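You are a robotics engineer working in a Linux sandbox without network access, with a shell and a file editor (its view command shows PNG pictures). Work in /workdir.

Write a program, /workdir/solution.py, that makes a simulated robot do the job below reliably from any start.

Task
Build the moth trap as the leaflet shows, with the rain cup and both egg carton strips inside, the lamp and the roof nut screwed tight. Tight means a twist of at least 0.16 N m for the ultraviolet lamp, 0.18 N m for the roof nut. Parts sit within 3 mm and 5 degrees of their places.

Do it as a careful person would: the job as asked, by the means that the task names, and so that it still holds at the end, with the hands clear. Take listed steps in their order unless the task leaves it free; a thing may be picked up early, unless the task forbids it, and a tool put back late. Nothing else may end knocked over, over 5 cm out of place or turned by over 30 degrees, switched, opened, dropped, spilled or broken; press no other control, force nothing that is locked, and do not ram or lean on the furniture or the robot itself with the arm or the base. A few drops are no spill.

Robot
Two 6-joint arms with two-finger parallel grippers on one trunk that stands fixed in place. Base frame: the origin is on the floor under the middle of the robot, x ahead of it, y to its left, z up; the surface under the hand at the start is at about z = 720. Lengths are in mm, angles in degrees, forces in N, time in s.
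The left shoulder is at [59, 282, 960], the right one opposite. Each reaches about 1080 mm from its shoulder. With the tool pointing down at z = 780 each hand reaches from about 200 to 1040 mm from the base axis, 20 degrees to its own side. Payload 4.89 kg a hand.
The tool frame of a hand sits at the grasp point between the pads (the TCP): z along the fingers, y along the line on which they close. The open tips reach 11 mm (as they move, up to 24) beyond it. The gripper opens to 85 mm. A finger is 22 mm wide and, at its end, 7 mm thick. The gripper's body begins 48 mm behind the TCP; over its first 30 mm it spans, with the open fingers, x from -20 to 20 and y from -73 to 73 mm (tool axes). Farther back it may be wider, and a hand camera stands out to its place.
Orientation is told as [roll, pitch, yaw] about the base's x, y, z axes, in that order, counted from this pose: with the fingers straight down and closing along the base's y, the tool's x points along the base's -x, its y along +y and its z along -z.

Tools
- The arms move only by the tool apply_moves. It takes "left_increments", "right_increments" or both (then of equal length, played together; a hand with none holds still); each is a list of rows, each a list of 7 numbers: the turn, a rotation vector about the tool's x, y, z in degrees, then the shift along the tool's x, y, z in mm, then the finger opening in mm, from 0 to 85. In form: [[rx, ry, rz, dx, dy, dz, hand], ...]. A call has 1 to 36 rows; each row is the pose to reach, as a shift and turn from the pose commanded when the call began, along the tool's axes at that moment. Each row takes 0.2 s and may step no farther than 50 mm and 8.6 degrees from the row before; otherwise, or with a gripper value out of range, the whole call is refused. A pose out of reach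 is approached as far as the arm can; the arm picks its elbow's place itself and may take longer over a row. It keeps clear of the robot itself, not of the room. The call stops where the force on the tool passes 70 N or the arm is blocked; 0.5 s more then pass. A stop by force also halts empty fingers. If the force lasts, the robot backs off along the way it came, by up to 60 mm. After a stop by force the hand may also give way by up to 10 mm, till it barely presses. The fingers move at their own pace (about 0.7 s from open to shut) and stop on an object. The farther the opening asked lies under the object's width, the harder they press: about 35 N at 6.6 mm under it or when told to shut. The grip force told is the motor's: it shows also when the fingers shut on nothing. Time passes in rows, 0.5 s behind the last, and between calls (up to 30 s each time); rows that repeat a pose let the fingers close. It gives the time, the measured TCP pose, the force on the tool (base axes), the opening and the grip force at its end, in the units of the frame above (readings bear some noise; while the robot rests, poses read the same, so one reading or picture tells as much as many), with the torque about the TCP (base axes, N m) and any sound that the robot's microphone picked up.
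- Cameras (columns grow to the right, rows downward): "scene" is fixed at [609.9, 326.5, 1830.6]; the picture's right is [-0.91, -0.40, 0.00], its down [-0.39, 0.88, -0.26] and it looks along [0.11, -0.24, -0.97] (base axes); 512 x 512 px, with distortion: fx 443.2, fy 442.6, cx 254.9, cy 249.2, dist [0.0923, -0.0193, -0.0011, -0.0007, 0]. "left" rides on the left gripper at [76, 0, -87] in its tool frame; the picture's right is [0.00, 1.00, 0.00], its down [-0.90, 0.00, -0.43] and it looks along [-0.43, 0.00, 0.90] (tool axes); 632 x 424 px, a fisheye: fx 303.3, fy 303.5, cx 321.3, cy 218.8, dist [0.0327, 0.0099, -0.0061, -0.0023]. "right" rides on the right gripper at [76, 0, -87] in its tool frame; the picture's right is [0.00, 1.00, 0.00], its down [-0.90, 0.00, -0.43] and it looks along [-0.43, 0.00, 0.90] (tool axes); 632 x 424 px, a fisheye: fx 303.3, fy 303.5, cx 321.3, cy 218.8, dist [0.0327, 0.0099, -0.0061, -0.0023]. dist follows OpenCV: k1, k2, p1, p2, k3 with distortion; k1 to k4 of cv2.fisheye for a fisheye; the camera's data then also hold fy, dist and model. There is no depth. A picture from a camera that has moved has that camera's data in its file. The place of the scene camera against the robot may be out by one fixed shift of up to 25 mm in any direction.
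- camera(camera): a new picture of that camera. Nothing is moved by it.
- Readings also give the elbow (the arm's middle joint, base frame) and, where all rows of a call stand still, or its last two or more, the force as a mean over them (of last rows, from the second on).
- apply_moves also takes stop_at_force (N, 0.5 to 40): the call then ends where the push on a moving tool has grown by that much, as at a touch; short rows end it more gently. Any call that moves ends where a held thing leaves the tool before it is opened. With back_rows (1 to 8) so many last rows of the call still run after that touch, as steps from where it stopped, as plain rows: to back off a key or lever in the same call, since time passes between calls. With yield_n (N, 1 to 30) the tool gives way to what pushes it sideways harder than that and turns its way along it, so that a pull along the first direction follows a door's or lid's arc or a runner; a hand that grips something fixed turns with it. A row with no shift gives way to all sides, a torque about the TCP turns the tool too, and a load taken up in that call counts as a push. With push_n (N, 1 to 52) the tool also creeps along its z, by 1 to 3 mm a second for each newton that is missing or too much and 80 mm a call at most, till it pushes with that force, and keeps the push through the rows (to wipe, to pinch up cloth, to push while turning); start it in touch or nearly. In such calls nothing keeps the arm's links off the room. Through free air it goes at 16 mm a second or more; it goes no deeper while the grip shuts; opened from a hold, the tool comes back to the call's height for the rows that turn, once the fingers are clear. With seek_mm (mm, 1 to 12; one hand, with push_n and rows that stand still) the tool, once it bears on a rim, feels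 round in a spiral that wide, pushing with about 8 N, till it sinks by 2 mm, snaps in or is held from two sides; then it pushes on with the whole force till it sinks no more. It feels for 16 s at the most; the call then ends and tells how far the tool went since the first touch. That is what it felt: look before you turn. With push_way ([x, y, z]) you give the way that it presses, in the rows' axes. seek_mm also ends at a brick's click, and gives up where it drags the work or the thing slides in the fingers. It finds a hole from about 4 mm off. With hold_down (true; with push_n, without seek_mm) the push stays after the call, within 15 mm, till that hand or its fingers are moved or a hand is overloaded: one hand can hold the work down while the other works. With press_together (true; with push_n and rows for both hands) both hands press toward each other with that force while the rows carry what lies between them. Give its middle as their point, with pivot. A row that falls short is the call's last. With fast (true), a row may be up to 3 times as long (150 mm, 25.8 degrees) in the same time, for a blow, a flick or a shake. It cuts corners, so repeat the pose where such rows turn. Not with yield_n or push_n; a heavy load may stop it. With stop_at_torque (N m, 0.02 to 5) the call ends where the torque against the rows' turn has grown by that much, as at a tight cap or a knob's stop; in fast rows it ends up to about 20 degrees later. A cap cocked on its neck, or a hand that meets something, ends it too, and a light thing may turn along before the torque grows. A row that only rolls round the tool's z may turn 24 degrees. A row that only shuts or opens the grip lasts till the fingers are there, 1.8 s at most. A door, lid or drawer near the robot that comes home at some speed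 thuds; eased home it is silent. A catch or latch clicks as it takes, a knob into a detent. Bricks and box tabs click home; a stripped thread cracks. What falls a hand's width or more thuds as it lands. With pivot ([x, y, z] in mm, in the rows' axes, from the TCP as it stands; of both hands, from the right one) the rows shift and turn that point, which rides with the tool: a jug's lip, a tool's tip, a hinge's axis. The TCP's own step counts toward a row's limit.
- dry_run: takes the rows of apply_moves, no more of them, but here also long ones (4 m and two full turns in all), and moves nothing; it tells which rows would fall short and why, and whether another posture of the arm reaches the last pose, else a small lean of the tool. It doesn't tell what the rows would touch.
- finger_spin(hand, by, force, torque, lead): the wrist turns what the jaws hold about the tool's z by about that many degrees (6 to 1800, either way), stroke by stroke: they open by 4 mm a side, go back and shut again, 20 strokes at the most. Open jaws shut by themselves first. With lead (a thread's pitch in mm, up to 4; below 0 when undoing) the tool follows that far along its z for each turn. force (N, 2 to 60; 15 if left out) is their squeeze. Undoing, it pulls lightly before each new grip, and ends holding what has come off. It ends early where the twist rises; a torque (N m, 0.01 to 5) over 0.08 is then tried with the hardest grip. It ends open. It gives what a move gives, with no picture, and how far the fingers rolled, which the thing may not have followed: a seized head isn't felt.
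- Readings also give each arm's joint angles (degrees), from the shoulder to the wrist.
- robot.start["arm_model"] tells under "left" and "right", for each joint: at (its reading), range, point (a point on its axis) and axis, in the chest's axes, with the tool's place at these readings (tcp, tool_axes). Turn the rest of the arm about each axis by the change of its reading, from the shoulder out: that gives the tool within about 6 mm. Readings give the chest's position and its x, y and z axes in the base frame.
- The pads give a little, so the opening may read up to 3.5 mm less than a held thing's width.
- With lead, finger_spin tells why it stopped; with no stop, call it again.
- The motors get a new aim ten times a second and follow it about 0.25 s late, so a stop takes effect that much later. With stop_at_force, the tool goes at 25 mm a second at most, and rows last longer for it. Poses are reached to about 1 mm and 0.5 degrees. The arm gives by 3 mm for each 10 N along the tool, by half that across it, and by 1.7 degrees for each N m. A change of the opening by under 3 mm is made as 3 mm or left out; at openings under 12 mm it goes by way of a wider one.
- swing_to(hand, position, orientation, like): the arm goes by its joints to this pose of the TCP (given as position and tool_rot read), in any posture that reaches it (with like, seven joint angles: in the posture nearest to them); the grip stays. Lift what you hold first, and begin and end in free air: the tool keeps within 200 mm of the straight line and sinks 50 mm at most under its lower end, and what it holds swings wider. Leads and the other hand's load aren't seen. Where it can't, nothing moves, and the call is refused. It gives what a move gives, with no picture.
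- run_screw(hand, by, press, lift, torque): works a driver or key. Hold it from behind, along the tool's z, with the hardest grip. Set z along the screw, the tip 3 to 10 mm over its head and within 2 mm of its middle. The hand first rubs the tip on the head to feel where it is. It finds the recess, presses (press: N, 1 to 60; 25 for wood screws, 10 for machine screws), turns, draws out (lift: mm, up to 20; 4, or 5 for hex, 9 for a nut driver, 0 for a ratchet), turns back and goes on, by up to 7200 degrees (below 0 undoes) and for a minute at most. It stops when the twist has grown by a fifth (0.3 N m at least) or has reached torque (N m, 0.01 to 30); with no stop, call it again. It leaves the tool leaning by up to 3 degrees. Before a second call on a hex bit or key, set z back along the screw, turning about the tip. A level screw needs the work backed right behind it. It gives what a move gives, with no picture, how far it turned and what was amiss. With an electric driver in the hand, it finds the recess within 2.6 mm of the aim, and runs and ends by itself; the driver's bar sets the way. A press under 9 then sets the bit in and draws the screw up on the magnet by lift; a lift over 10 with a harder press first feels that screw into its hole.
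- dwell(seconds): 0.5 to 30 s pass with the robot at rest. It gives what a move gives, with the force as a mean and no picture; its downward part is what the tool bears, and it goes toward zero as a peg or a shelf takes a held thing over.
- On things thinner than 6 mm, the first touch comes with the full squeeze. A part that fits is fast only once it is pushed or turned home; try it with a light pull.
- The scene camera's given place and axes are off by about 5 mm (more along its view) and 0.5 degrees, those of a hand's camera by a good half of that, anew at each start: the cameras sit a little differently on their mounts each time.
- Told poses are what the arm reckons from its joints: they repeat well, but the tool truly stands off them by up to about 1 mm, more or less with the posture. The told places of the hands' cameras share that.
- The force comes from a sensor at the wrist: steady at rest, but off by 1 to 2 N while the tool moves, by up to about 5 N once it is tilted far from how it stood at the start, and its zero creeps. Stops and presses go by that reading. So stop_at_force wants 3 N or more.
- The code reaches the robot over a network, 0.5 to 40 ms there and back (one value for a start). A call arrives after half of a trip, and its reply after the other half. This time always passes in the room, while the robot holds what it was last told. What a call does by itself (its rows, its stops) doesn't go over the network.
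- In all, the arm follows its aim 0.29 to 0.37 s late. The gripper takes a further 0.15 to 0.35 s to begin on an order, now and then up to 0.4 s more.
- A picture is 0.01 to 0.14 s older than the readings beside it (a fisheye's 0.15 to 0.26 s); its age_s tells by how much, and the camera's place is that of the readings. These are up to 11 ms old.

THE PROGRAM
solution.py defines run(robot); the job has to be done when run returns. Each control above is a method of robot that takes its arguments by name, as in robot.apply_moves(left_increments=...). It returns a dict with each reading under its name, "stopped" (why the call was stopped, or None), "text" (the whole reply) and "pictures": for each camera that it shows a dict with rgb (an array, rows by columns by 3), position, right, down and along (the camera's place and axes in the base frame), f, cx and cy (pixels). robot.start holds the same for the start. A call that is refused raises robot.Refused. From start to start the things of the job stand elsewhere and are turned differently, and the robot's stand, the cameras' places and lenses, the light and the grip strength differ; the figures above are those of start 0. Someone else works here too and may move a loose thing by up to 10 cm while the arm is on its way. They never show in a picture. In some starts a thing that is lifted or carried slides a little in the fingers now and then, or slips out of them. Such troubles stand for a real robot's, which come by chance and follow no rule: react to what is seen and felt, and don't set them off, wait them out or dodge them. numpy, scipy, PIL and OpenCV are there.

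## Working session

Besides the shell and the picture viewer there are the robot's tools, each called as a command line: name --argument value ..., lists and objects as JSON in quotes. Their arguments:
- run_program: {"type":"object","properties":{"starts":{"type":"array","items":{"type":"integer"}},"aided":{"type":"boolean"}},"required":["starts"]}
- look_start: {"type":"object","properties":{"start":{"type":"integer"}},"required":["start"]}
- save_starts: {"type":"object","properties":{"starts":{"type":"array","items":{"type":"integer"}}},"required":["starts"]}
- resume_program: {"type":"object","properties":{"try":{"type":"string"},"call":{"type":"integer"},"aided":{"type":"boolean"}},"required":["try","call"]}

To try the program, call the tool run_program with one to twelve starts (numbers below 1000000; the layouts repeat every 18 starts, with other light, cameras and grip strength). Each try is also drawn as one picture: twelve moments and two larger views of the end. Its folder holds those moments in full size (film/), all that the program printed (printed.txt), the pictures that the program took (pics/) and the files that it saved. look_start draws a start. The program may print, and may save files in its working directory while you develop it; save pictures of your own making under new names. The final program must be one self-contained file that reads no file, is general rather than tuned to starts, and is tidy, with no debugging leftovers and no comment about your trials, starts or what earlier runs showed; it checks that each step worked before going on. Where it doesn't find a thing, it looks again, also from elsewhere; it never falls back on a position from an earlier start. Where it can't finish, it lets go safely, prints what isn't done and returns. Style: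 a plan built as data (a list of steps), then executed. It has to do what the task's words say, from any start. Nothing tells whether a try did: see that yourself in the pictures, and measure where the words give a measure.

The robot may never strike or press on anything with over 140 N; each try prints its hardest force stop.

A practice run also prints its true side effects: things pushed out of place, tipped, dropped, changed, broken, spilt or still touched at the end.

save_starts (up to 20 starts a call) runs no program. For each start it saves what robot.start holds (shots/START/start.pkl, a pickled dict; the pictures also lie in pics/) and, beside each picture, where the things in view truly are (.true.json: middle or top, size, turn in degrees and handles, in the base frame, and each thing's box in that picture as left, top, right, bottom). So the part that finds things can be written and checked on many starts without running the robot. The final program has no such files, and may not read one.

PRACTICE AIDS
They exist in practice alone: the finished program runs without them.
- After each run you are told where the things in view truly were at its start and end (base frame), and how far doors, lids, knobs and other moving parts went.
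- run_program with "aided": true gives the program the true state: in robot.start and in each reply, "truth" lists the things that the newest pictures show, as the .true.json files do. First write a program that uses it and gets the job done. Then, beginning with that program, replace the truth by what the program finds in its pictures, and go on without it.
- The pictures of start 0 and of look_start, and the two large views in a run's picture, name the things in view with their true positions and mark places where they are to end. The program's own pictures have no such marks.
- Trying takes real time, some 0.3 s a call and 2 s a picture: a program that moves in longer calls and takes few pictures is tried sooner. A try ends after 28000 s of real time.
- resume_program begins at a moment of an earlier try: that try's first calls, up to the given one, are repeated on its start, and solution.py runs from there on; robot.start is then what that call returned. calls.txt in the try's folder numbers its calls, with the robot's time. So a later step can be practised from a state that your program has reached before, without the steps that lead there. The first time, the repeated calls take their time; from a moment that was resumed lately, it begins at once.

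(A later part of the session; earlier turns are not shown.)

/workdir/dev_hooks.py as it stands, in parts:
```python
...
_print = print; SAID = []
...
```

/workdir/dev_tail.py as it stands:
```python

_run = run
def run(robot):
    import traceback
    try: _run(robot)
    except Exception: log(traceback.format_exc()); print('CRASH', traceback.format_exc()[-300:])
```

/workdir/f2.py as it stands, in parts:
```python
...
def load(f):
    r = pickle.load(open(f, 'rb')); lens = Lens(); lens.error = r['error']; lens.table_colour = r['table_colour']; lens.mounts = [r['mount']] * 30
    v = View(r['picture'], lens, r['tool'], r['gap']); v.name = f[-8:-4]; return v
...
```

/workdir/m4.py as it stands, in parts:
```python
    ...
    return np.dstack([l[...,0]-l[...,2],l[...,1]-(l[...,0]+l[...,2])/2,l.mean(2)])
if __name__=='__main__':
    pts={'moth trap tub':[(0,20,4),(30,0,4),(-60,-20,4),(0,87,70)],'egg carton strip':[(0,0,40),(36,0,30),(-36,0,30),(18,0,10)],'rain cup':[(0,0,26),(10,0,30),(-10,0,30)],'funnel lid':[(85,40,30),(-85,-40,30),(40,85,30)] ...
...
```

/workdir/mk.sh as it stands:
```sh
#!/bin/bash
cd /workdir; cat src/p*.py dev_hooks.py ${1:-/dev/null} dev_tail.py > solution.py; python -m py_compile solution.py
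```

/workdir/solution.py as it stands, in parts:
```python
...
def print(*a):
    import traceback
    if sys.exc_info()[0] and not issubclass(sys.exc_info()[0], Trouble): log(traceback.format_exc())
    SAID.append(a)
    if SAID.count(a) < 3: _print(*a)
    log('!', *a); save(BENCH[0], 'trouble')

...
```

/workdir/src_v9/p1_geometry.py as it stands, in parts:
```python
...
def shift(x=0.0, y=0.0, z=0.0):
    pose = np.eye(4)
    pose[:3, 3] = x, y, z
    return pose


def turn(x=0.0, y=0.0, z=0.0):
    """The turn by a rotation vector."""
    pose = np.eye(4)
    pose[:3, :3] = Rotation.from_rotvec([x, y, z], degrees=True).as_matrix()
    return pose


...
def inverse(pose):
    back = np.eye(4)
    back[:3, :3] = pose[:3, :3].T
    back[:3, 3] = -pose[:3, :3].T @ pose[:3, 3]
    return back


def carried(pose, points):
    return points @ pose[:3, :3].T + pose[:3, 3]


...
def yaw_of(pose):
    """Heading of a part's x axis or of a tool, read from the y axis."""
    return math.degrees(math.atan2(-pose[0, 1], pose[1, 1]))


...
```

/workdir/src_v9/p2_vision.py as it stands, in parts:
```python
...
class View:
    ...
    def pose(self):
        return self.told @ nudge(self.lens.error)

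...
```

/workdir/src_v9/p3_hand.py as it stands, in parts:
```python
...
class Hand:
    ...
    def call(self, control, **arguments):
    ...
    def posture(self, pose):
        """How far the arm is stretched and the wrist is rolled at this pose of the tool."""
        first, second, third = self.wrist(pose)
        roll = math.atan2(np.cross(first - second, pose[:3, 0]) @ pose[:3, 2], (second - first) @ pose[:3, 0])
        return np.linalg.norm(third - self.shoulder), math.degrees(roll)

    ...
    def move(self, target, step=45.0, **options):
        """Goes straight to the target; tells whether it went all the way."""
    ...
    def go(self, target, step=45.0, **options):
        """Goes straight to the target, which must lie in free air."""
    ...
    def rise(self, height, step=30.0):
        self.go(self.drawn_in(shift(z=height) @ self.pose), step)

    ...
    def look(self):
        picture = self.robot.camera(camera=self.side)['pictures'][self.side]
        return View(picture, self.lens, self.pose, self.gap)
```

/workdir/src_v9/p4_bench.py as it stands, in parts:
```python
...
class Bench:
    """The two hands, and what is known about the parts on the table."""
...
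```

```bash
cd /workdir && cat src/p*.py > solution.py && md5sum solution.py && python - <<'EOF'
import cv2, numpy as np, json, glob
ns=[90,95,112,116,119,122,126,131,138,142,159,163]
ims=[]
for n in ns:
    f=glob.glob(f'runs/044_start86/pics/{n:03d}_*.png')
    if not f: print('none',n); continue
    im=cv2.imread(f[0]); j=json.load(open(f[0][:-3]+'json')); print(n,f[0][-9:],j['position'],np.round(j['along'],2))
    im=cv2.resize(im,None,fx=.75,fy=.75); cv2.putText(im,str(n),(5,20),0,.7,(0,255,255),2); ims.append(im)
while len(ims)%3: ims.append(0*ims[0])
cv2.imwrite('v/m.png',np.vstack([np.hstack(ims[i:i+3]) for i in range(0,len(ims),3)]))
EOF
grep camera runs/044_start86/calls.txt | awk '{printf "%s ",$1}' | cut -c1-600; cat body_strip.py body_inject.py | head -120
```

```text
5fa01f1e13f407665e162ce1ba3f7e3b  solution.py
none 90
none 95
none 112
none 116
none 119
none 122
none 126
none 131
none 138
none 142
none 159
none 163
3 6 8 12 16 19 21 23 28 31 35 41 43 45 48 52 56 59 64 67 72 75 79 88 90 92 95 106 112 114 116 119 122 126 131 138 140 142 159 161 163 182 184 186 205 207 209 226 228 230 244 246 248 265 267 269 288 290 292 311 313 315 330 332 334 352 354 356 371 373 375 390 392 394 409 411 413 432 434 436 454 456 458 473 475 477 492 494 496 511 513 515 523 525 527 544 546 548 563 565 567 582 584 586 601 603 605 620 622 624 641 643 645 660 662 664 683 685 687 702 704 706 721 723 725 744 746 748 765 767 769 788 790 792 809 811 813 832 834 836 

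RNG, DUE, DONE = [], [None], set()
def rng(b):
    if not RNG: RNG.append(np.random.default_rng(int(abs(b.hands[0].lens.error).sum() * 1e5)))
    return RNG[0]
_ldo = Bench.look_down_on
def ldo(self, hand, part, tool, aside=0.0):
    if hand.load and hand.load.shape is STRIP and len(DONE) < 3 and rng(self).random() < 0.8:
        DUE[0] = 1; DONE.add(CALLS[0])
    return _ldo(self, hand, part, tool, aside)
Bench.look_down_on = ldo
_play = Hand.play
def play(self, poses, **options):
    if DUE[0] is None or not self.load or options or len(poses) < 5: return _play(self, poses, **options)
    DUE[0] = None; k = int(len(poses) * RNG[0].uniform(0.3, 1.05))
    poses = (poses + [poses[-1]] * 5)[:min(36, k + 4)]
    rows = [[*map(float, s[3:]), *map(float, s[:3]), float(self.opening)] for s in (six_of(inverse(self.pose) @ p) for p in poses)]
    for r in rows[k:]: r[6] = min(85., self.gap + 9)
    log('! DROP', self.load.shape.name, (poses[min(k + 2, len(poses) - 1)] @ self.grasp)[:3, 3].round())
    return self.call('apply_moves', **{self.side + '_increments': rows})
Hand.play = play

def run(robot):
    b = Bench(robot)
    for step in make_plan()[:6]:
        if not carry_out(b, step, recover):
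            print('FAILED', step[0]); break
    carry_out(b, ('clear', withdraw), unload)

CHANCE = {CUP: .15, STRIP: .1, LID: .15, LAMP: .3, VANE: .5, ROOF: .3, NUT: .5}
RNG, DUE, DONE = [], [None], set()
_fetch = fetch
def fetch(b, seat):
    if not RNG: RNG.append(np.random.default_rng(int(abs(b.hands[0].lens.error).sum() * 1e5)))
    DUE[0] = None
    hand = _fetch(b, seat)
    if id(seat) not in DONE and RNG[0].random() < CHANCE[seat.shape]:
        DUE[0] = int(RNG[0].integers(0, 22))
    DONE.add(id(seat))
    return hand
_play = Hand.play
def play(self, poses, **options):
    if DUE[0] is None or not self.load or options: return _play(self, poses, **options)
    if DUE[0] >= len(poses):
        DUE[0] -= len(poses) + 2; DUE[0] = max(0, DUE[0]); return _play(self, poses)
    k, DUE[0] = DUE[0], None
    poses = (poses + [poses[-1]] * 4)[:min(36, k + 4)]
    rows = [[*map(float, s[3:]), *map(float, s[:3]), float(self.opening)] for s in (six_of(inverse(self.pose) @ p) for p in poses)]
    for r in rows[k:]: r[6] = min(85., self.gap + 12)
    log('! DROP', self.load.shape.name, (poses[min(k + 2, len(poses) - 1)] @ self.grasp)[:3, 3].round())
    return self.call('apply_moves', **{self.side + '_increments': rows})
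Hand.play = play

def run(robot):
    b = Bench(robot)
    for step in make_plan():
        if not carry_out(b, step, recover):
            print('FAILED', step[0])
            if 'vane' not in step[0]: break
            carry_out(b, ('clear', withdraw), unload); b.parts = [p for p in b.parts if not p.lost]
    carry_out(b, ('clear', withdraw), unload)Traceback (most recent call last):
  File "<stdin>", line 10, in <module>
    return _nx.concatenate(arrs, 0, dtype=dtype, casting=casting)
           ~~~~~~~~~~~~~~~^^^^^^^^^^^^^^^^^^^^^^^^^^^^^^^^^^^^^^^
ValueError: need at least one array to concatenate
```

View /workdir/v/m.png

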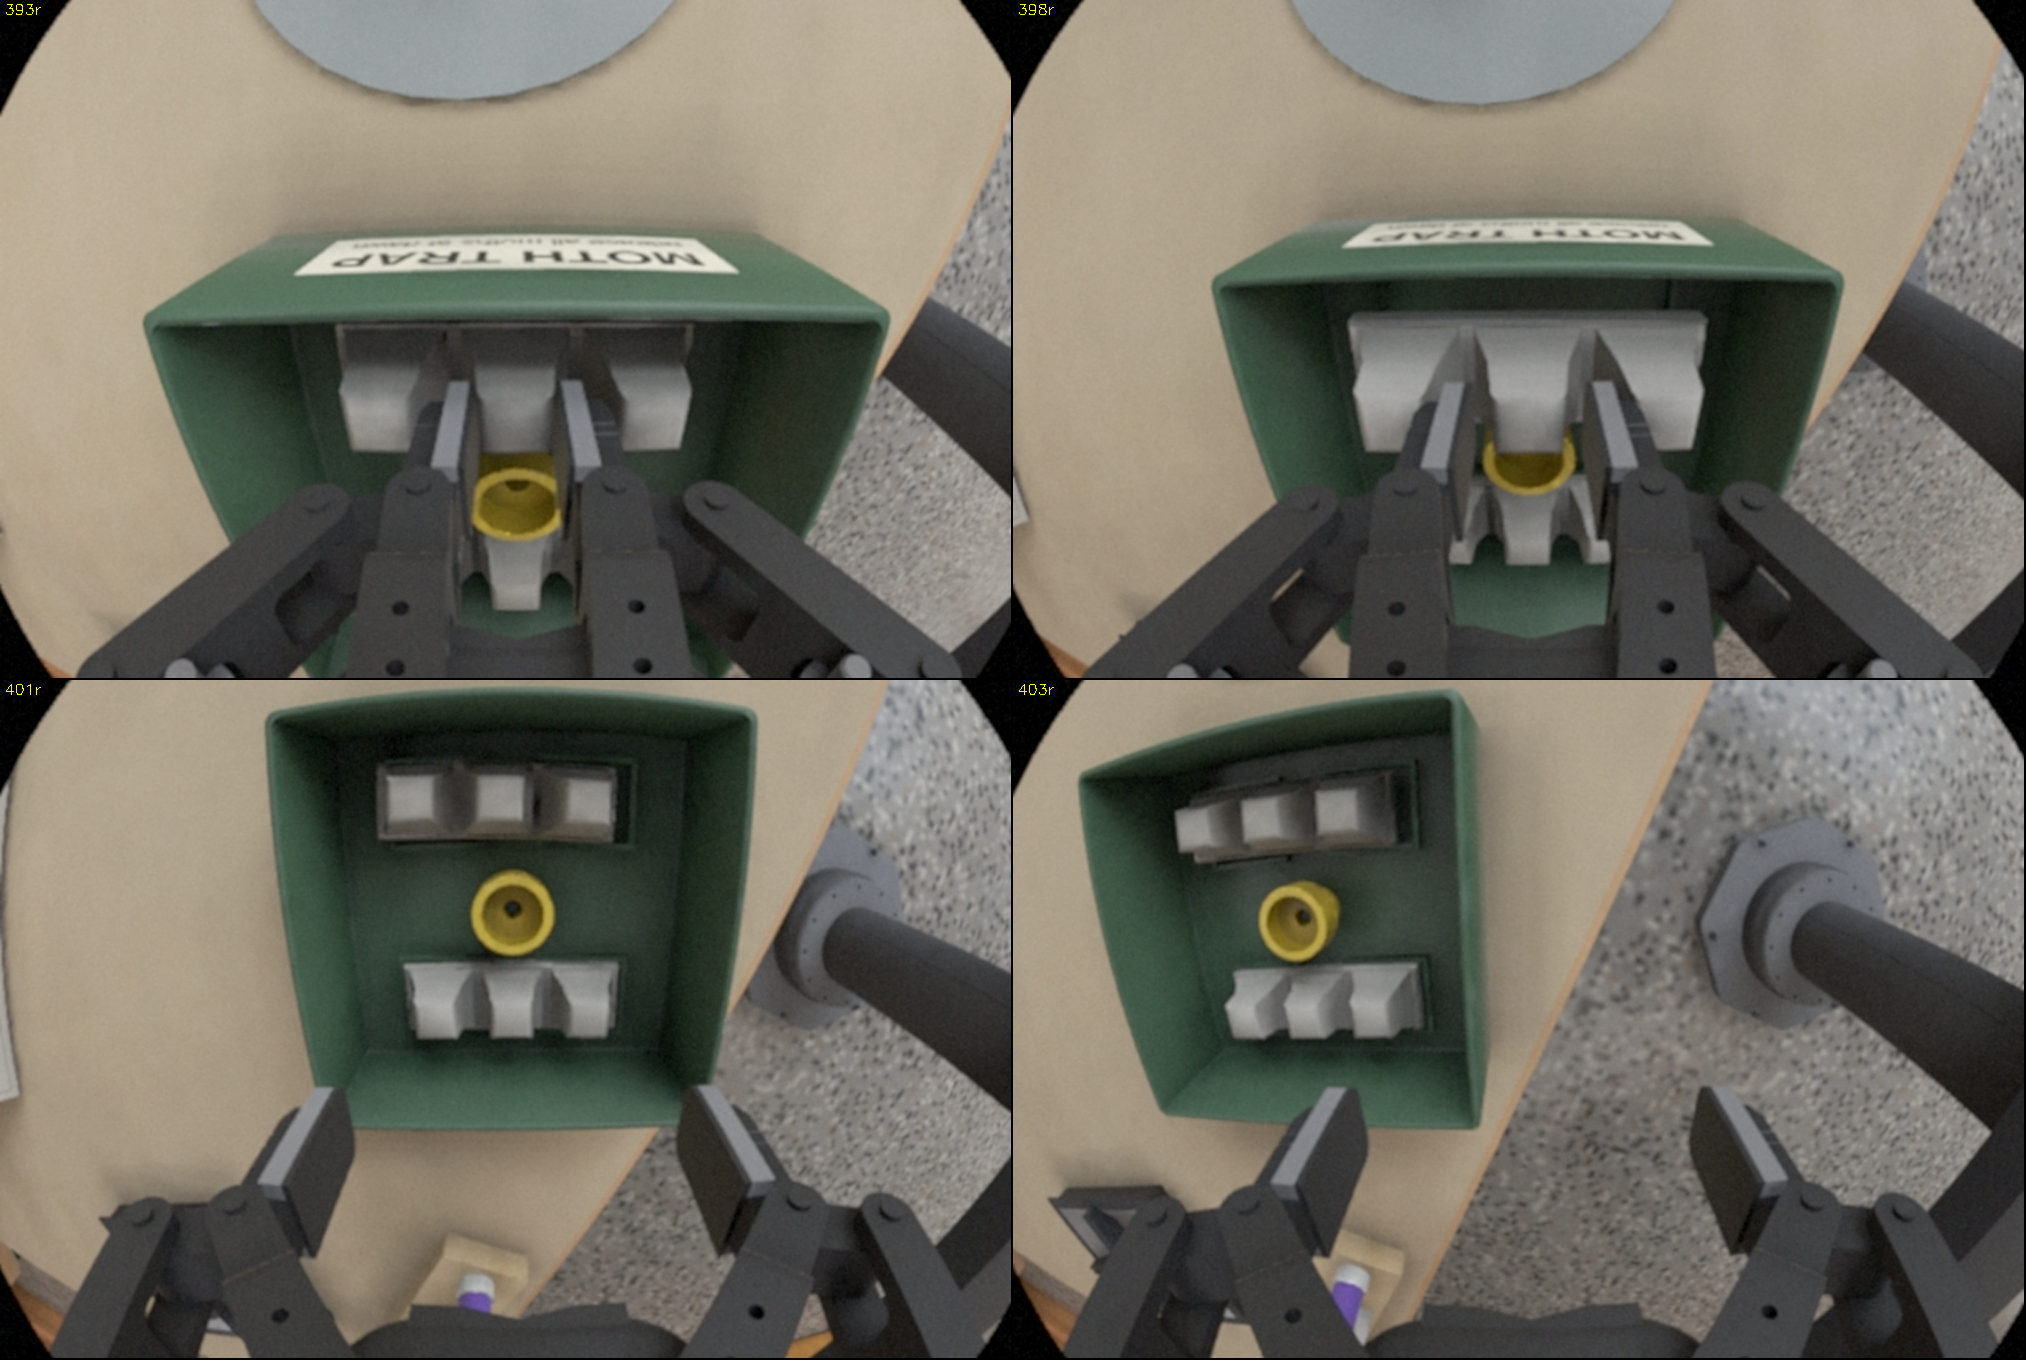

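```bash
cd /workdir && cat > pm.py <<'EOF'
# pm.py dir scale cols call... : montage of the pictures that a try took, by call number
import cv2, numpy as np, json, glob, sys
d='runs/'+sys.argv[1]
calls=[int(l.split()[0]) for l in open(d+'/calls.txt') if l.split()[-1]=='camera']
files=sorted(f for f in glob.glob(d+'/pics/*.png') if '/000_' not in f)
assert len(calls)==len(files),(len(calls),len(files))
by=dict(zip(calls,files))
if __name__=='__main__':
    ims=[]
    for n in map(int,sys.argv[4:]):
        im=cv2.imread(by[n]); im=cv2.resize(im,None,fx=float(sys.argv[2]),fy=float(sys.argv[2]),interpolation=cv2.INTER_AREA); cv2.putText(im,str(n),(5,20),0,.7,(0,255,255),2); ims.append(im)
    c=int(sys.argv[3])
    while len(ims)%c: ims.append(0*ims[0])
    cv2.imwrite('v/m.png',np.vstack([np.hstack(ims[i:i+c]) for i in range(0,len(ims),c)]))
EOF
python pm.py 044_start86 0.75 3 88 95 106 112 122 131 138 142 159 163 182 205
```

```text
(no output)
```

View /workdir/v/m.png

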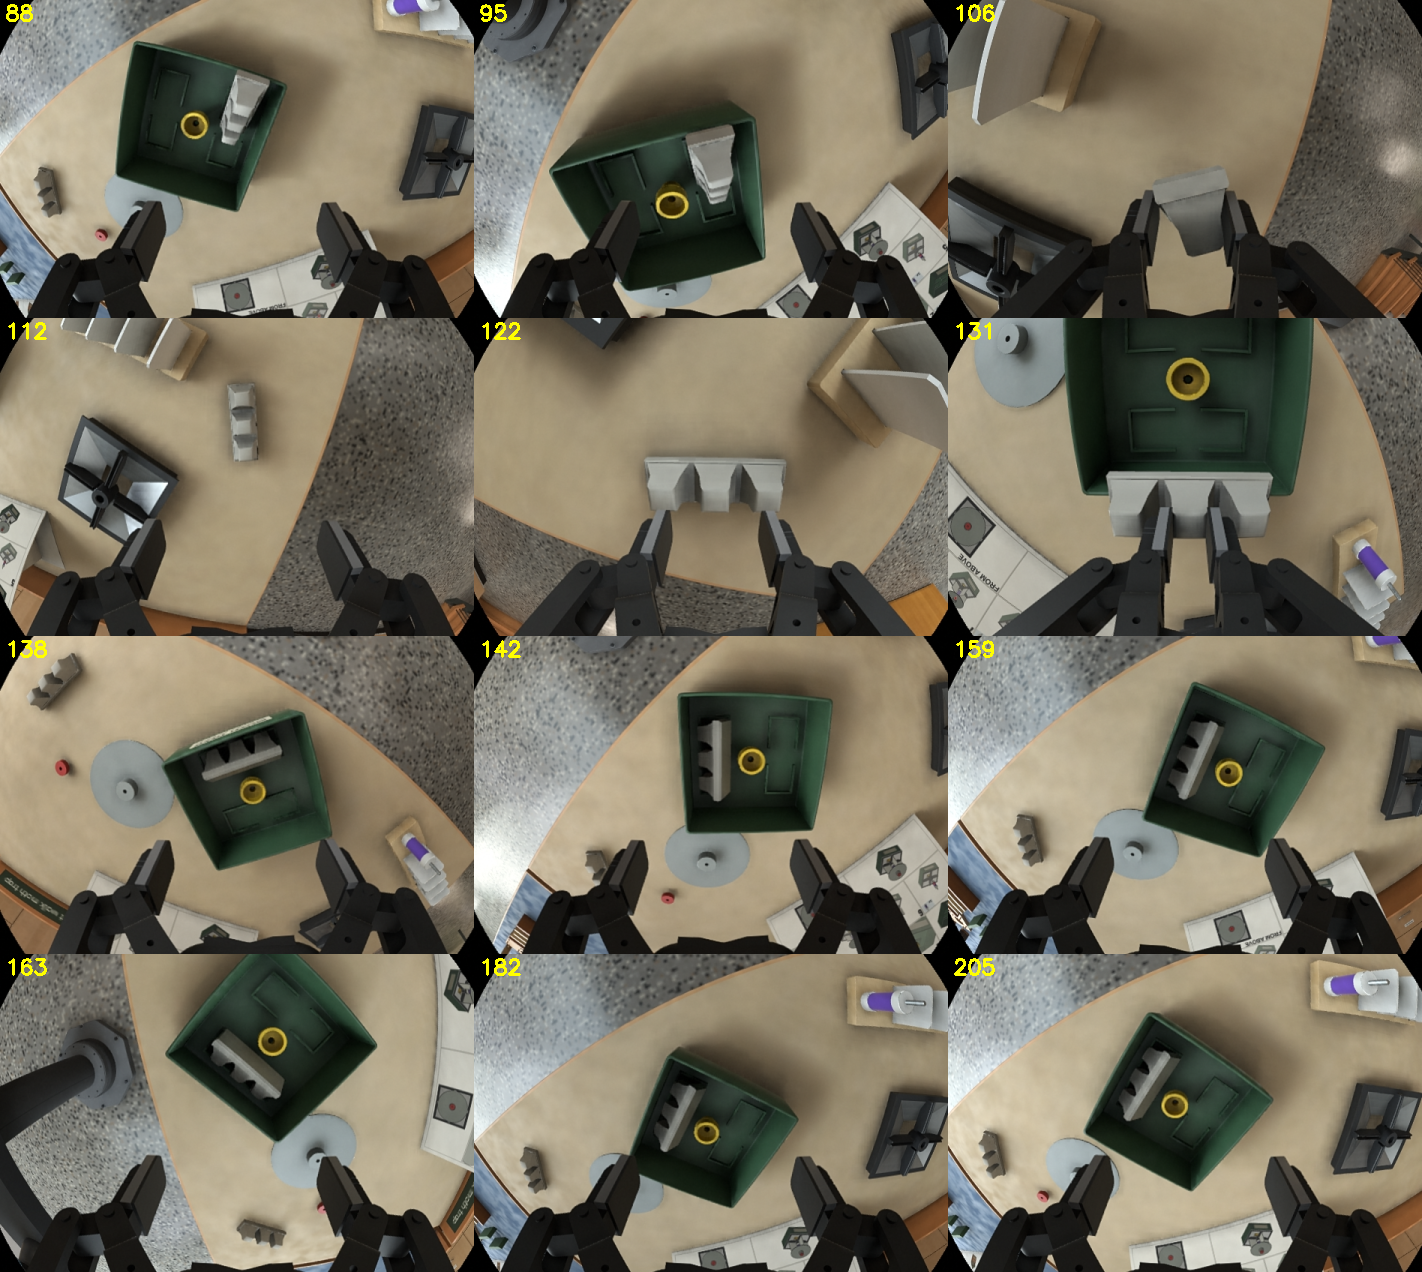

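```bash
cd /workdir && for s in 84 89 90; do echo "== $s"; awk '{c=($NF=="camera")?"C":(($NF=="finger_spin")?"S":"m"); if(c!="m") printf "%s%s(%d) ",c,$1,$2}' runs/044_start$s/calls.txt | sed 's/.*S[0-9]*(\([0-9]*\)) \(C[^S]*C[^S]*C[^S]*C[^S]*C[^S]*C[^S]*C[^S]*C[^S]*C[^S]*C[^S]*C[^S]*C[^S]*C[^S]*C[^S]*C[^S]*\)S.*/\2/' | cut -c1-900; echo; done; ls runs/045_start86/state*; cat vis.py | head -60
```

```text
== 84
C190(428) C193(433) C197(439) C201(448) C204(455) C262(584) C271(604) C274(609) C278(615) C282(624) C285(632) C297(659) C300(663) C303(667) C306(673) C310(679) C314(687) C317(695) C324(712) C327(716) C329(717) C332(720) C335(726) C339(732) C343(741) C346(748) C353(765) C356(768) C359(773) C362(778) C366(785) C370(794) C373(801) C380(818) C383(821) C388(831) C391(834) C394(838) C397(841) C401(848) C405(855) C407(858) C413(872) C416(875) C419(879) C423(888) C427(896) C431(903) C434(906) 

== 89
C204(449) C207(454) C211(460) C215(469) C218(475) C276(598) C290(630) C293(635) C296(638) C299(644) C302(647) C305(652) C308(655) C311(661) C315(665) C318(671) C321(674) C324(679) C327(682) C330(688) C333(690) C336(696) C340(700) C343(706) C346(709) C349(712) C351(715) C353(719) C356(723) C358(726) C360(730) C363(738) C366(744) C370(750) C374(758) C377(765) C384(782) C387(785) C390(790) C393(795) C397(801) C401(809) C404(816) C411(833) C414(837) C417(841) C420(846) C424(852) C428(862) C431(869) C438(887) C441(890) C444(895) C447(900) C451(907) C455(916) C458(923) C465(941) C468(944) C473(954) C476(957) C479(961) C482(963) C486(969) C490(976) C492(979) C498(993) C501(996) C504(1002) C507(1004) C511(1012) C515(1021) C518(1024) 

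== 90
C307(707) C310(713) C314(719) C318(727) C321(734) C328(751) C331(755) C334(759) C337(764) C341(771) C345(780) C348(788) C355(805) C358(808) C361(812) C364(817) C368(823) C372(832) C375(840) C433(957) C447(987) C450(993) C454(999) C458(1007) C461(1015) C468(1032) C471(1035) C474(1039) C477(1045) C481(1051) C485(1061) C488(1067) C495(1085) C498(1087) C503(1098) C506(1101) C509(1106) C512(1109) C516(1115) C520(1124) C523(1128) C529(1142) C532(1145) C535(1150) C538(1152) C542(1159) C546(1168) C549(1170) 

runs/045_start86/state_119.pkl
runs/045_start86/state_167.pkl
runs/045_start86/state_194.pkl
runs/045_start86/state_222.pkl
runs/045_start86/state_249.pkl
runs/045_start86/state_282.pkl
runs/045_start86/state_315.pkl
runs/045_start86/state_348.pkl
runs/045_start86/state_377.pkl
runs/045_start86/state_381.pkl
runs/045_start86/state_67.pkl
runs/045_start86/state_95.pkl
exec(open('/workdir/src/p1_geometry.py').read()); exec(open('/workdir/src/p2_vision.py').read())
import pickle, json, glob, time
np.set_printoptions(precision=2, suppress=True, linewidth=200)
def oldview(f, lens):
    r = pickle.load(open(f, 'rb')); tp, tR, side, w = r['tool']; T = np.eye(4); T[:3, :3] = tR; T[:3, 3] = tp
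    return View(r['pictures'][side], lens, T, w)
def truth(s):
    T = {}
    for c in ('scene', 'left', 'right'):
        for t in json.load(open(f'/workdir/shots/{s%18}/pics/000_{c}.true.json'))['things']: T[(t['name'], tuple(t['centre']))] = t
    return list(T.values())
def load(f, lens=None):
    r = pickle.load(open(f, 'rb'))
    if lens is None:
        lens = Lens(); lens.error = r['error']; lens.table_colour = r['table_colour']; lens.mounts = [r['mount']] * 30
    v = View(r['picture'], lens, r['tool'], r['gap']); v.name = f.split('/')[-1][:-4]
    return v
def overlay(v, items, crop=None, scale=2, gamma=0.75):
    im = cv2.resize((255 * (v.rgb[:, :, ::-1] / 255) ** gamma).astype(np.uint8), None, fx=scale, fy=scale, interpolation=cv2.INTER_CUBIC)
    for sh, pose in items:
        eye = v.pose[:3, 3]; e = sh.edges(carried(inverse(pose), eye)); p = carried(pose, e[:, :3])
        p = p[v.shows(p) & ~hidden(eye, p, pose, sh.solids)]
        for u in v.project(p): cv2.circle(im, tuple(int(round(((c + .5) * scale - .5) * 16)) for c in u), 12, (0, 0, 255), -1, cv2.LINE_AA, 4)
    if crop: im = im[int(crop[1] * scale):int(crop[3] * scale), int(crop[0] * scale):int(crop[2] * scale)].copy()
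    cv2.putText(im, v.name, (4, 14), 0, 0.5, (0, 255, 255), 1)
    return im
```

```bash
cd /workdir && python pm.py 044_start89 0.75 3 215 218 276 290 293 296 299 302 308 311 351 363 && cp v/m.png v/m89.png && python pm.py 044_start84 0.75 3 197 201 204 262 271 274 && cp v/m.png v/m84.png && python pm.py 044_start90 0.75 3 368 372 375 433 447 450 && python - <<'EOF'
import cv2,numpy as np
cv2.imwrite('/workdir/v/m2.png',np.vstack([cv2.imread('/workdir/v/m84.png'),cv2.imread('/workdir/v/m.png')]))
EOF
```

```text
(no output)
```

View /workdir/v/m89.png

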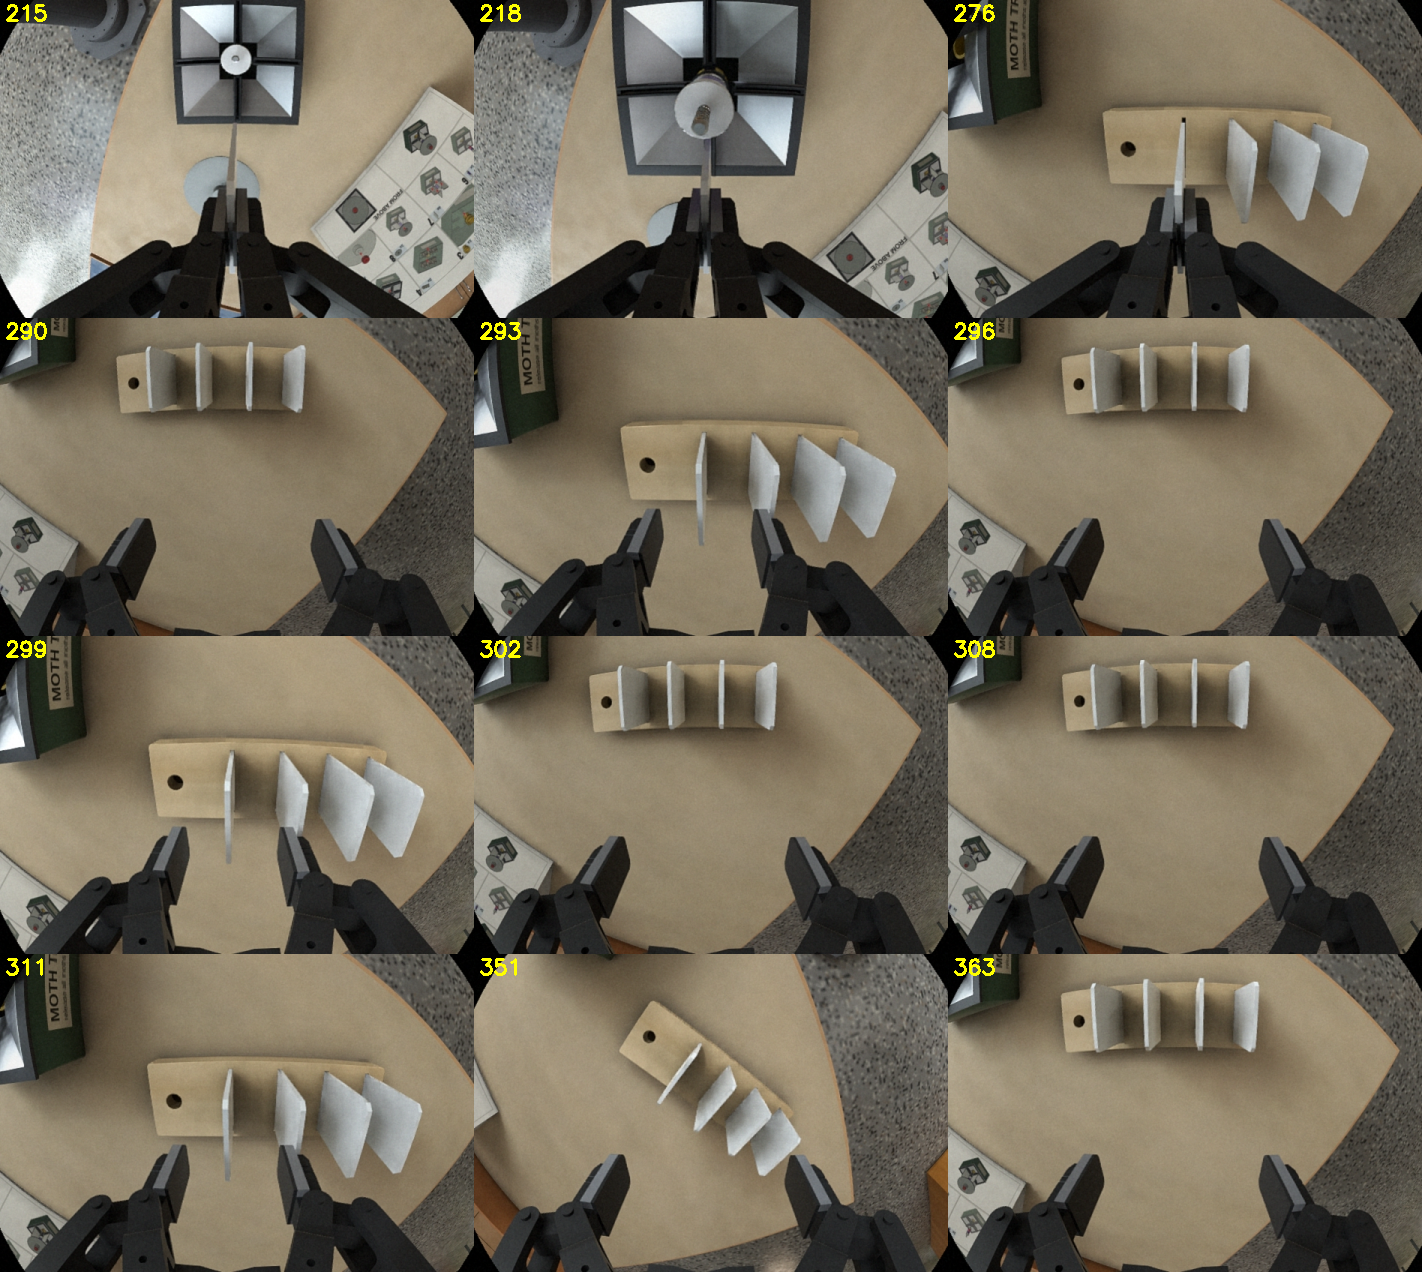

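View /workdir/v/m2.png

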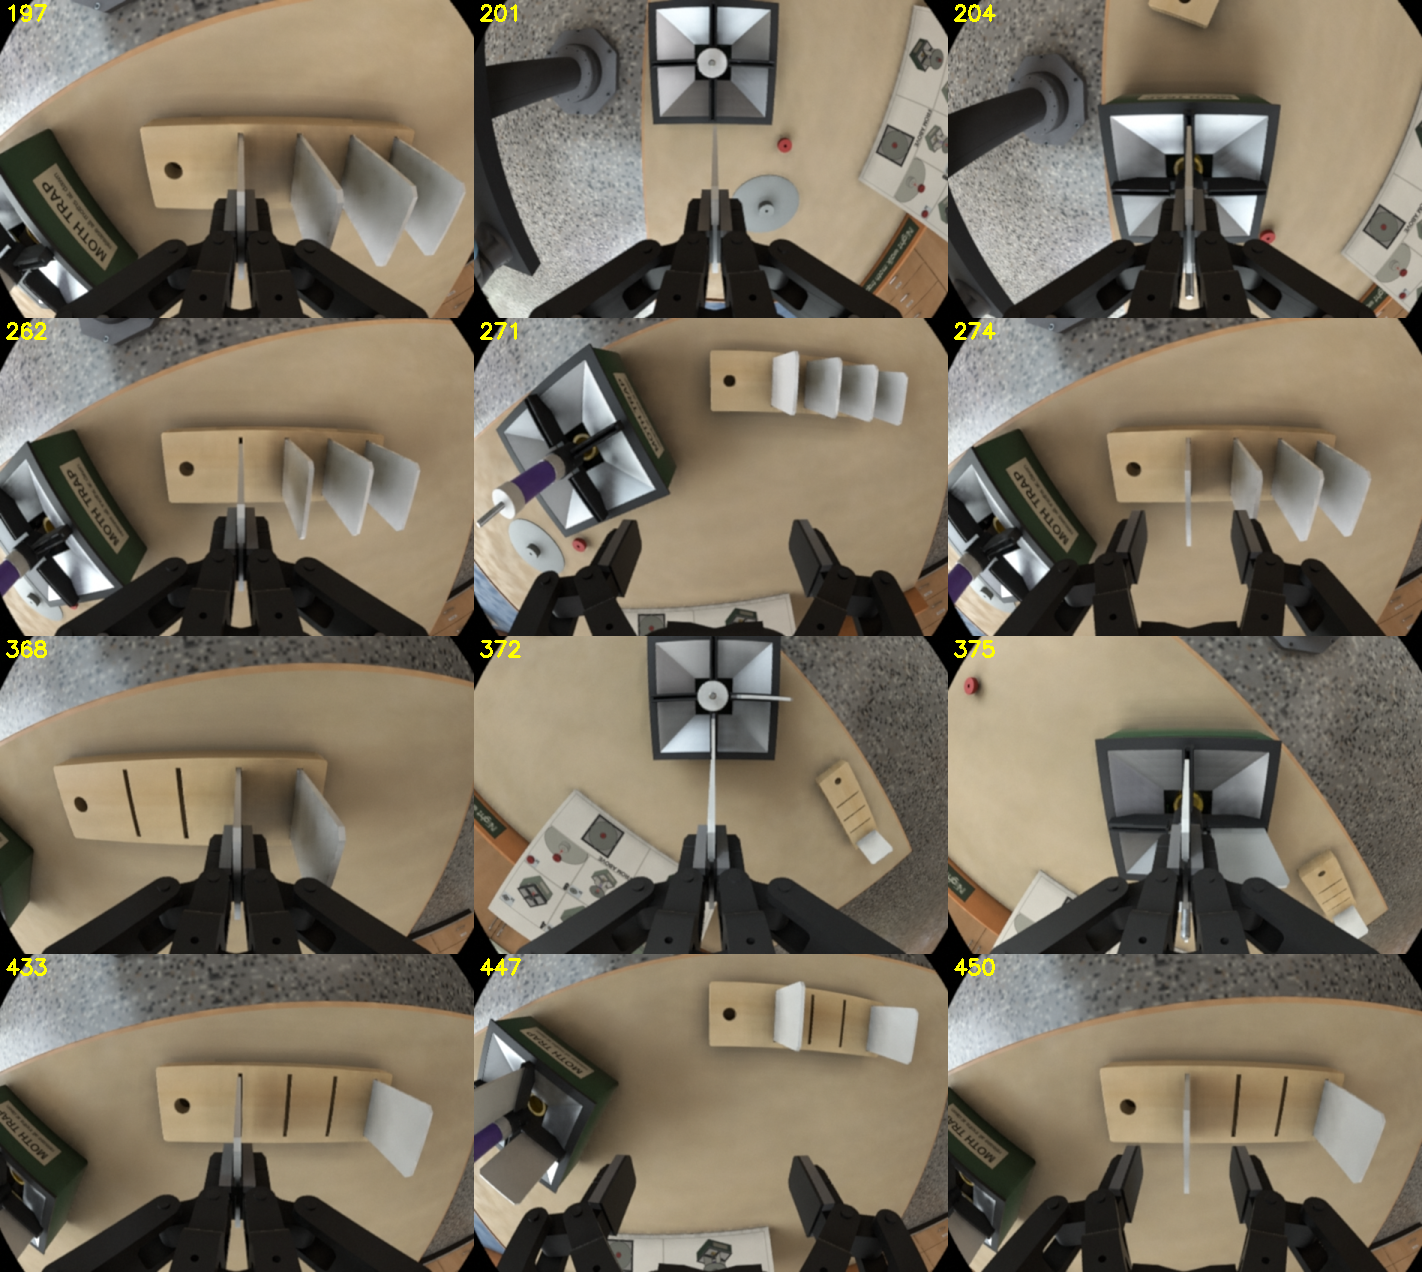

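```bash
cd /workdir && cat > body_probe.py <<'EOF'

def run(robot):
    b = Bench(robot)
    h = min(b.hands, key=lambda h: h.gap)
    v = h.look()
    _print('tool', h.side, h.pose[:3, 3], round(yaw_of(h.pose), 1), h.gap, h.grip_force)
    for t in h.truth:
        if t['name'] in ('vane', 'funnel lid', 'ultraviolet lamp'):
            _print(t['name'], t['centre'], t['yaw'], t['tilt'], 'in tool', carried(inverse(h.pose), np.array(t['centre'], float)))
    h.opening = 0
    h.move(shift(z=-70) @ h.pose, 1.0, stop_at_force=13)
    _print('tool', h.pose[:3, 3], h.force, h.torque)
    v = h.look()
    for t in h.truth:
        if t['name'] in ('vane', 'funnel lid'):
            _print(t['name'], t['centre'], t['yaw'], t['tilt'], 'in tool', carried(inverse(h.pose), np.array(t['centre'], float)))
EOF
./mk.sh body_probe.py; sed -n 204,212p runs/044_start84/calls.txt; sed -n 218,224p runs/044_start89/calls.txt; sed -n 375,381p runs/044_start90/calls.txt
```

```text
204 455.9 s camera
205 457.1 s apply_moves
206 465.0 s apply_moves
207 467.3 s apply_moves
208 469.4 s apply_moves
209 470.6 s apply_moves
210 475.5 s apply_moves
211 476.8 s apply_moves
212 478.1 s apply_moves
218 475.9 s camera
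219 477.1 s apply_moves
220 485.0 s apply_moves
221 487.4 s apply_moves
222 489.5 s apply_moves
223 490.6 s apply_moves
224 495.6 s apply_moves
375 840.0 s camera
376 841.2 s apply_moves
377 849.1 s apply_moves
378 851.3 s apply_moves
379 853.4 s apply_moves
380 854.5 s apply_moves
381 859.5 s apply_moves
```

resume_program --try "044_start84" --call 205 --aided true

```text
start 84: the program ran to its end; ended at 467 s after 4 calls; force stops 0; side effects: trap vane is still touched; picture: runs/046_start84/film.png
truly, at the start (base frame, mm): moth trap tub middle [694.0, 74.0, 757.0], turned -174.0 degrees; egg carton strip middle [902.0, 78.0, 740.0], turned -57.0 degrees; egg carton strip middle [646.0, -230.0, 740.0], turned 77.0 degrees; rain cup middle [884.0, -358.0, 737.0], turned -94.0 degrees; funnel lid middle [910.0, 316.0, 748.0], turned 69.0 degrees; vane middle [719.0, 447.0, 774.0], turned -106.0 degrees; vane middle [708.0, 407.0, 774.0], turned -106.0 degrees; vane middle [696.0, 367.0, 774.0], turned -106.0 degrees; vane middle [684.0, 326.0, 774.0], turned -106.0 degrees; rain roof middle [842.0, -211.0, 730.0], turned -140.0 degrees; ultraviolet lamp middle [670.0, 276.0, 793.0], turned -106.0 degrees; roof nut middle [847.0, -60.0, 728.0], turned -29.0 degrees; vane rack middle [694.0, 361.0, 732.0], turned -106.0 degrees
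truly, at the end (base frame, mm): moth trap tub middle [694.0, 74.0, 757.0], turned -174.0 degrees; egg carton strip middle [700.0, 23.0, 744.0], turned -174.0 degrees; egg carton strip middle [689.0, 124.0, 744.0], turned -174.0 degrees; rain cup middle [694.0, 73.0, 741.0], turned -59.0 degrees; funnel lid middle [695.0, 74.0, 796.0], turned 96.0 degrees; vane middle [719.0, 447.0, 774.0], turned -106.0 degrees; vane middle [708.0, 407.0, 774.0], turned -106.0 degrees; vane middle [696.0, 367.0, 774.0], turned -106.0 degrees; vane middle [689.0, 125.0, 846.0], turned -174.0 degrees; rain roof middle [842.0, -211.0, 730.0], turned -140.0 degrees; ultraviolet lamp middle [695.0, 74.0, 873.0], turned -125.0 degrees; roof nut middle [847.0, -60.0, 728.0], turned -29.0 degrees; vane rack middle [694.0, 361.0, 732.0], turned -106.0 degrees
tool left [689.6 125.1 920.2] -84.1 2.9 31.7
funnel lid [695.0, 74.0, 796.0] 96.0 0 in tool [-50.95  -0.32 124.38]
vane [719.0, 447.0, 774.0] -106.0 0 in tool [317.68  61.83 145.31]
vane [708.0, 407.0, 774.0] -106.0 0 in tool [279.02  46.77 145.39]
vane [696.0, 367.0, 774.0] -106.0 0 in tool [240.47  30.72 145.47]
vane [689.0, 125.0, 881.0] -174.0 0 in tool [ 0.1  -0.74 39.2 ]
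ultraviolet lamp [695.0, 74.0, 873.0] -125.0 0 in tool [-51.22  -0.05  47.38]
tool [689.8 125.3 884.9] [ 0.1 -0.2  1.2] [-0.06 -0.07  0.02]
funnel lid [695.0, 74.0, 796.0] 96.0 0 in tool [-51.72  -0.41  88.81]
vane [719.0, 447.0, 774.0] -106.0 0 in tool [316.8   61.72 111.67]
vane [708.0, 407.0, 774.0] -106.0 0 in tool [278.14  46.67 111.55]
vane [696.0, 367.0, 774.0] -106.0 0 in tool [239.59  30.62 111.43]
vane [689.0, 125.0, 846.0] -174.0 0 in tool [-0.28 -0.96 38.9 ]
```

```bash
cd /workdir && cat > body_probe.py <<'EOF'

def run(robot):
    b = Bench(robot)
    h = min(b.hands, key=lambda h: h.gap)
    h.opening = 0
    top = h.pose
    def truth():
        h.look()
        return [(t['name'].split()[-1], t['centre'], t['yaw'], t['tilt']) for t in h.truth if t['name'] == 'funnel lid' or (t['name'] == 'vane' and t['centre'][2] > 800)]
    _print('roll', h.posture(top))
    for name, d in (('turn30', turn(z=30)), ('turn-25', turn(z=-25)), ('turn20', turn(z=20)), ('shift5', shift(y=5))):
        at = shift(z=-16) @ top @ d
        h.go(shift(z=-16) @ top, 5); h.go(at, 5)
        h.move(shift(z=-30) @ at, 1.0, stop_at_force=4)
        _print(name, 'down by', round(top[2, 3] - h.pose[2, 3], 1), h.force, h.stopped, h.posture(h.pose), truth())
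        h.go(at, 3)
EOF
./mk.sh body_probe.py
```

```text
(no output)
```

resume_program --try "044_start84" --call 205 --aided true

```text
start 84: the program ran to its end; ended at 483 s after 20 calls; force stops 0; side effects: trap vane is still touched; picture: runs/047_start84/film.png
truly, at the start (base frame, mm): moth trap tub middle [694.0, 74.0, 757.0], turned -174.0 degrees; egg carton strip middle [902.0, 78.0, 740.0], turned -57.0 degrees; egg carton strip middle [646.0, -230.0, 740.0], turned 77.0 degrees; rain cup middle [884.0, -358.0, 737.0], turned -94.0 degrees; funnel lid middle [910.0, 316.0, 748.0], turned 69.0 degrees; vane middle [719.0, 447.0, 774.0], turned -106.0 degrees; vane middle [708.0, 407.0, 774.0], turned -106.0 degrees; vane middle [696.0, 367.0, 774.0], turned -106.0 degrees; vane middle [684.0, 326.0, 774.0], turned -106.0 degrees; rain roof middle [842.0, -211.0, 730.0], turned -140.0 degrees; ultraviolet lamp middle [670.0, 276.0, 793.0], turned -106.0 degrees; roof nut middle [847.0, -60.0, 728.0], turned -29.0 degrees; vane rack middle [694.0, 361.0, 732.0], turned -106.0 degrees
truly, at the end (base frame, mm): moth trap tub middle [694.0, 74.0, 757.0], turned -174.0 degrees; egg carton strip middle [689.0, 124.0, 744.0], turned -174.0 degrees; rain cup middle [694.0, 73.0, 741.0], turned -59.0 degrees; funnel lid middle [695.0, 74.0, 796.0], turned 96.0 degrees; vane middle [719.0, 447.0, 774.0], turned -106.0 degrees; vane middle [708.0, 407.0, 774.0], turned -106.0 degrees; vane middle [696.0, 367.0, 774.0], turned -106.0 degrees; vane middle [695.0, 126.0, 865.0], turned -174.0 degrees; rain roof middle [842.0, -211.0, 730.0], turned -140.0 degrees; ultraviolet lamp middle [695.0, 74.0, 873.0], turned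 -125.0 degrees; roof nut middle [847.0, -60.0, 728.0], turned -29.0 degrees; vane rack middle [694.0, 361.0, 732.0], turned -106.0 degrees
roll (np.float64(614.3023466872742), -70.49335514377564)
turn30 down by 18.9 [ 0.5 -0.3  1.1] stopped in row 7 (left hand): the force on the tool changed by as much as was asked; the commanded pose now lies on the row's line, as far along as the tool got (np.float64(608.6905967908418), -100.47987222411147) [('lid', [695.0, 74.0, 796.0], 96.0, 0), ('vane', [689.0, 125.0, 862.0], 156.0, 0)]
turn-25 down by 19.3 [ 0.5 -0.2  0.7] stopped in row 8 (left hand): the force on the tool changed by as much as was asked; the commanded pose now lies on the row's line, as far along as the tool got (np.float64(608.0793809513129), -45.65772153749391) [('lid', [695.0, 74.0, 796.0], 96.0, 0), ('vane', [689.0, 125.0, 862.0], -149.0, 0)]
turn20 down by 19.1 [-0.1  0.   1.1] stopped in row 7 (left hand): the force on the tool changed by as much as was asked; the commanded pose now lies on the row's line, as far along as the tool got (np.float64(608.5819324884468), -90.72394372362677) [('lid', [695.0, 74.0, 796.0], 96.0, 0), ('vane', [689.0, 125.0, 862.0], 166.0, 0)]
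shift5 down by 19.2 [-0.2 -0.6  0.8] stopped in row 7 (left hand): the force on the tool changed by as much as was asked; the commanded pose now lies on the row's line, as far along as the tool got (np.float64(611.9496386533082), -70.43864963389932) [('lid', [695.0, 74.0, 796.0], 96.0, 0), ('vane', [694.0, 126.0, 862.0], -174.0, 0)]
```

```bash
cd /workdir && cat > body_probe.py <<'EOF'

def run(robot):
    b = Bench(robot)
    h = min(b.hands, key=lambda h: h.gap)
    h.opening = 0
    top = h.pose
    def say(name):
        h.look()
        _print(name, 'down', round(top[2, 3] - h.pose[2, 3], 1), h.force, bool(h.stopped), [(t['name'].split()[-1], t['centre'], t['yaw'], t['tilt']) for t in h.truth if t['name'] == 'funnel lid' or (t['name'] == 'vane' and t['centre'][2] > 800)])
    for up, side in ((24, 5), (24, -5), (18, 5), (18, -5)):
        h.go(top, 5)
        h.move(shift(z=-50) @ top, 1.0, stop_at_force=13); say('in')
        h.rise(up, 3); say(f'rise {up}')
        h.go(h.pose @ shift(y=side)); say(f'beside {side}')
        h.move(shift(z=-30) @ h.pose, 1.0, stop_at_force=4); say('touch')
        h.go(shift(z=top[2, 3] - h.pose[2, 3]) @ h.pose, 5)
EOF
./mk.sh body_probe.py
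```

```text
(no output)
```

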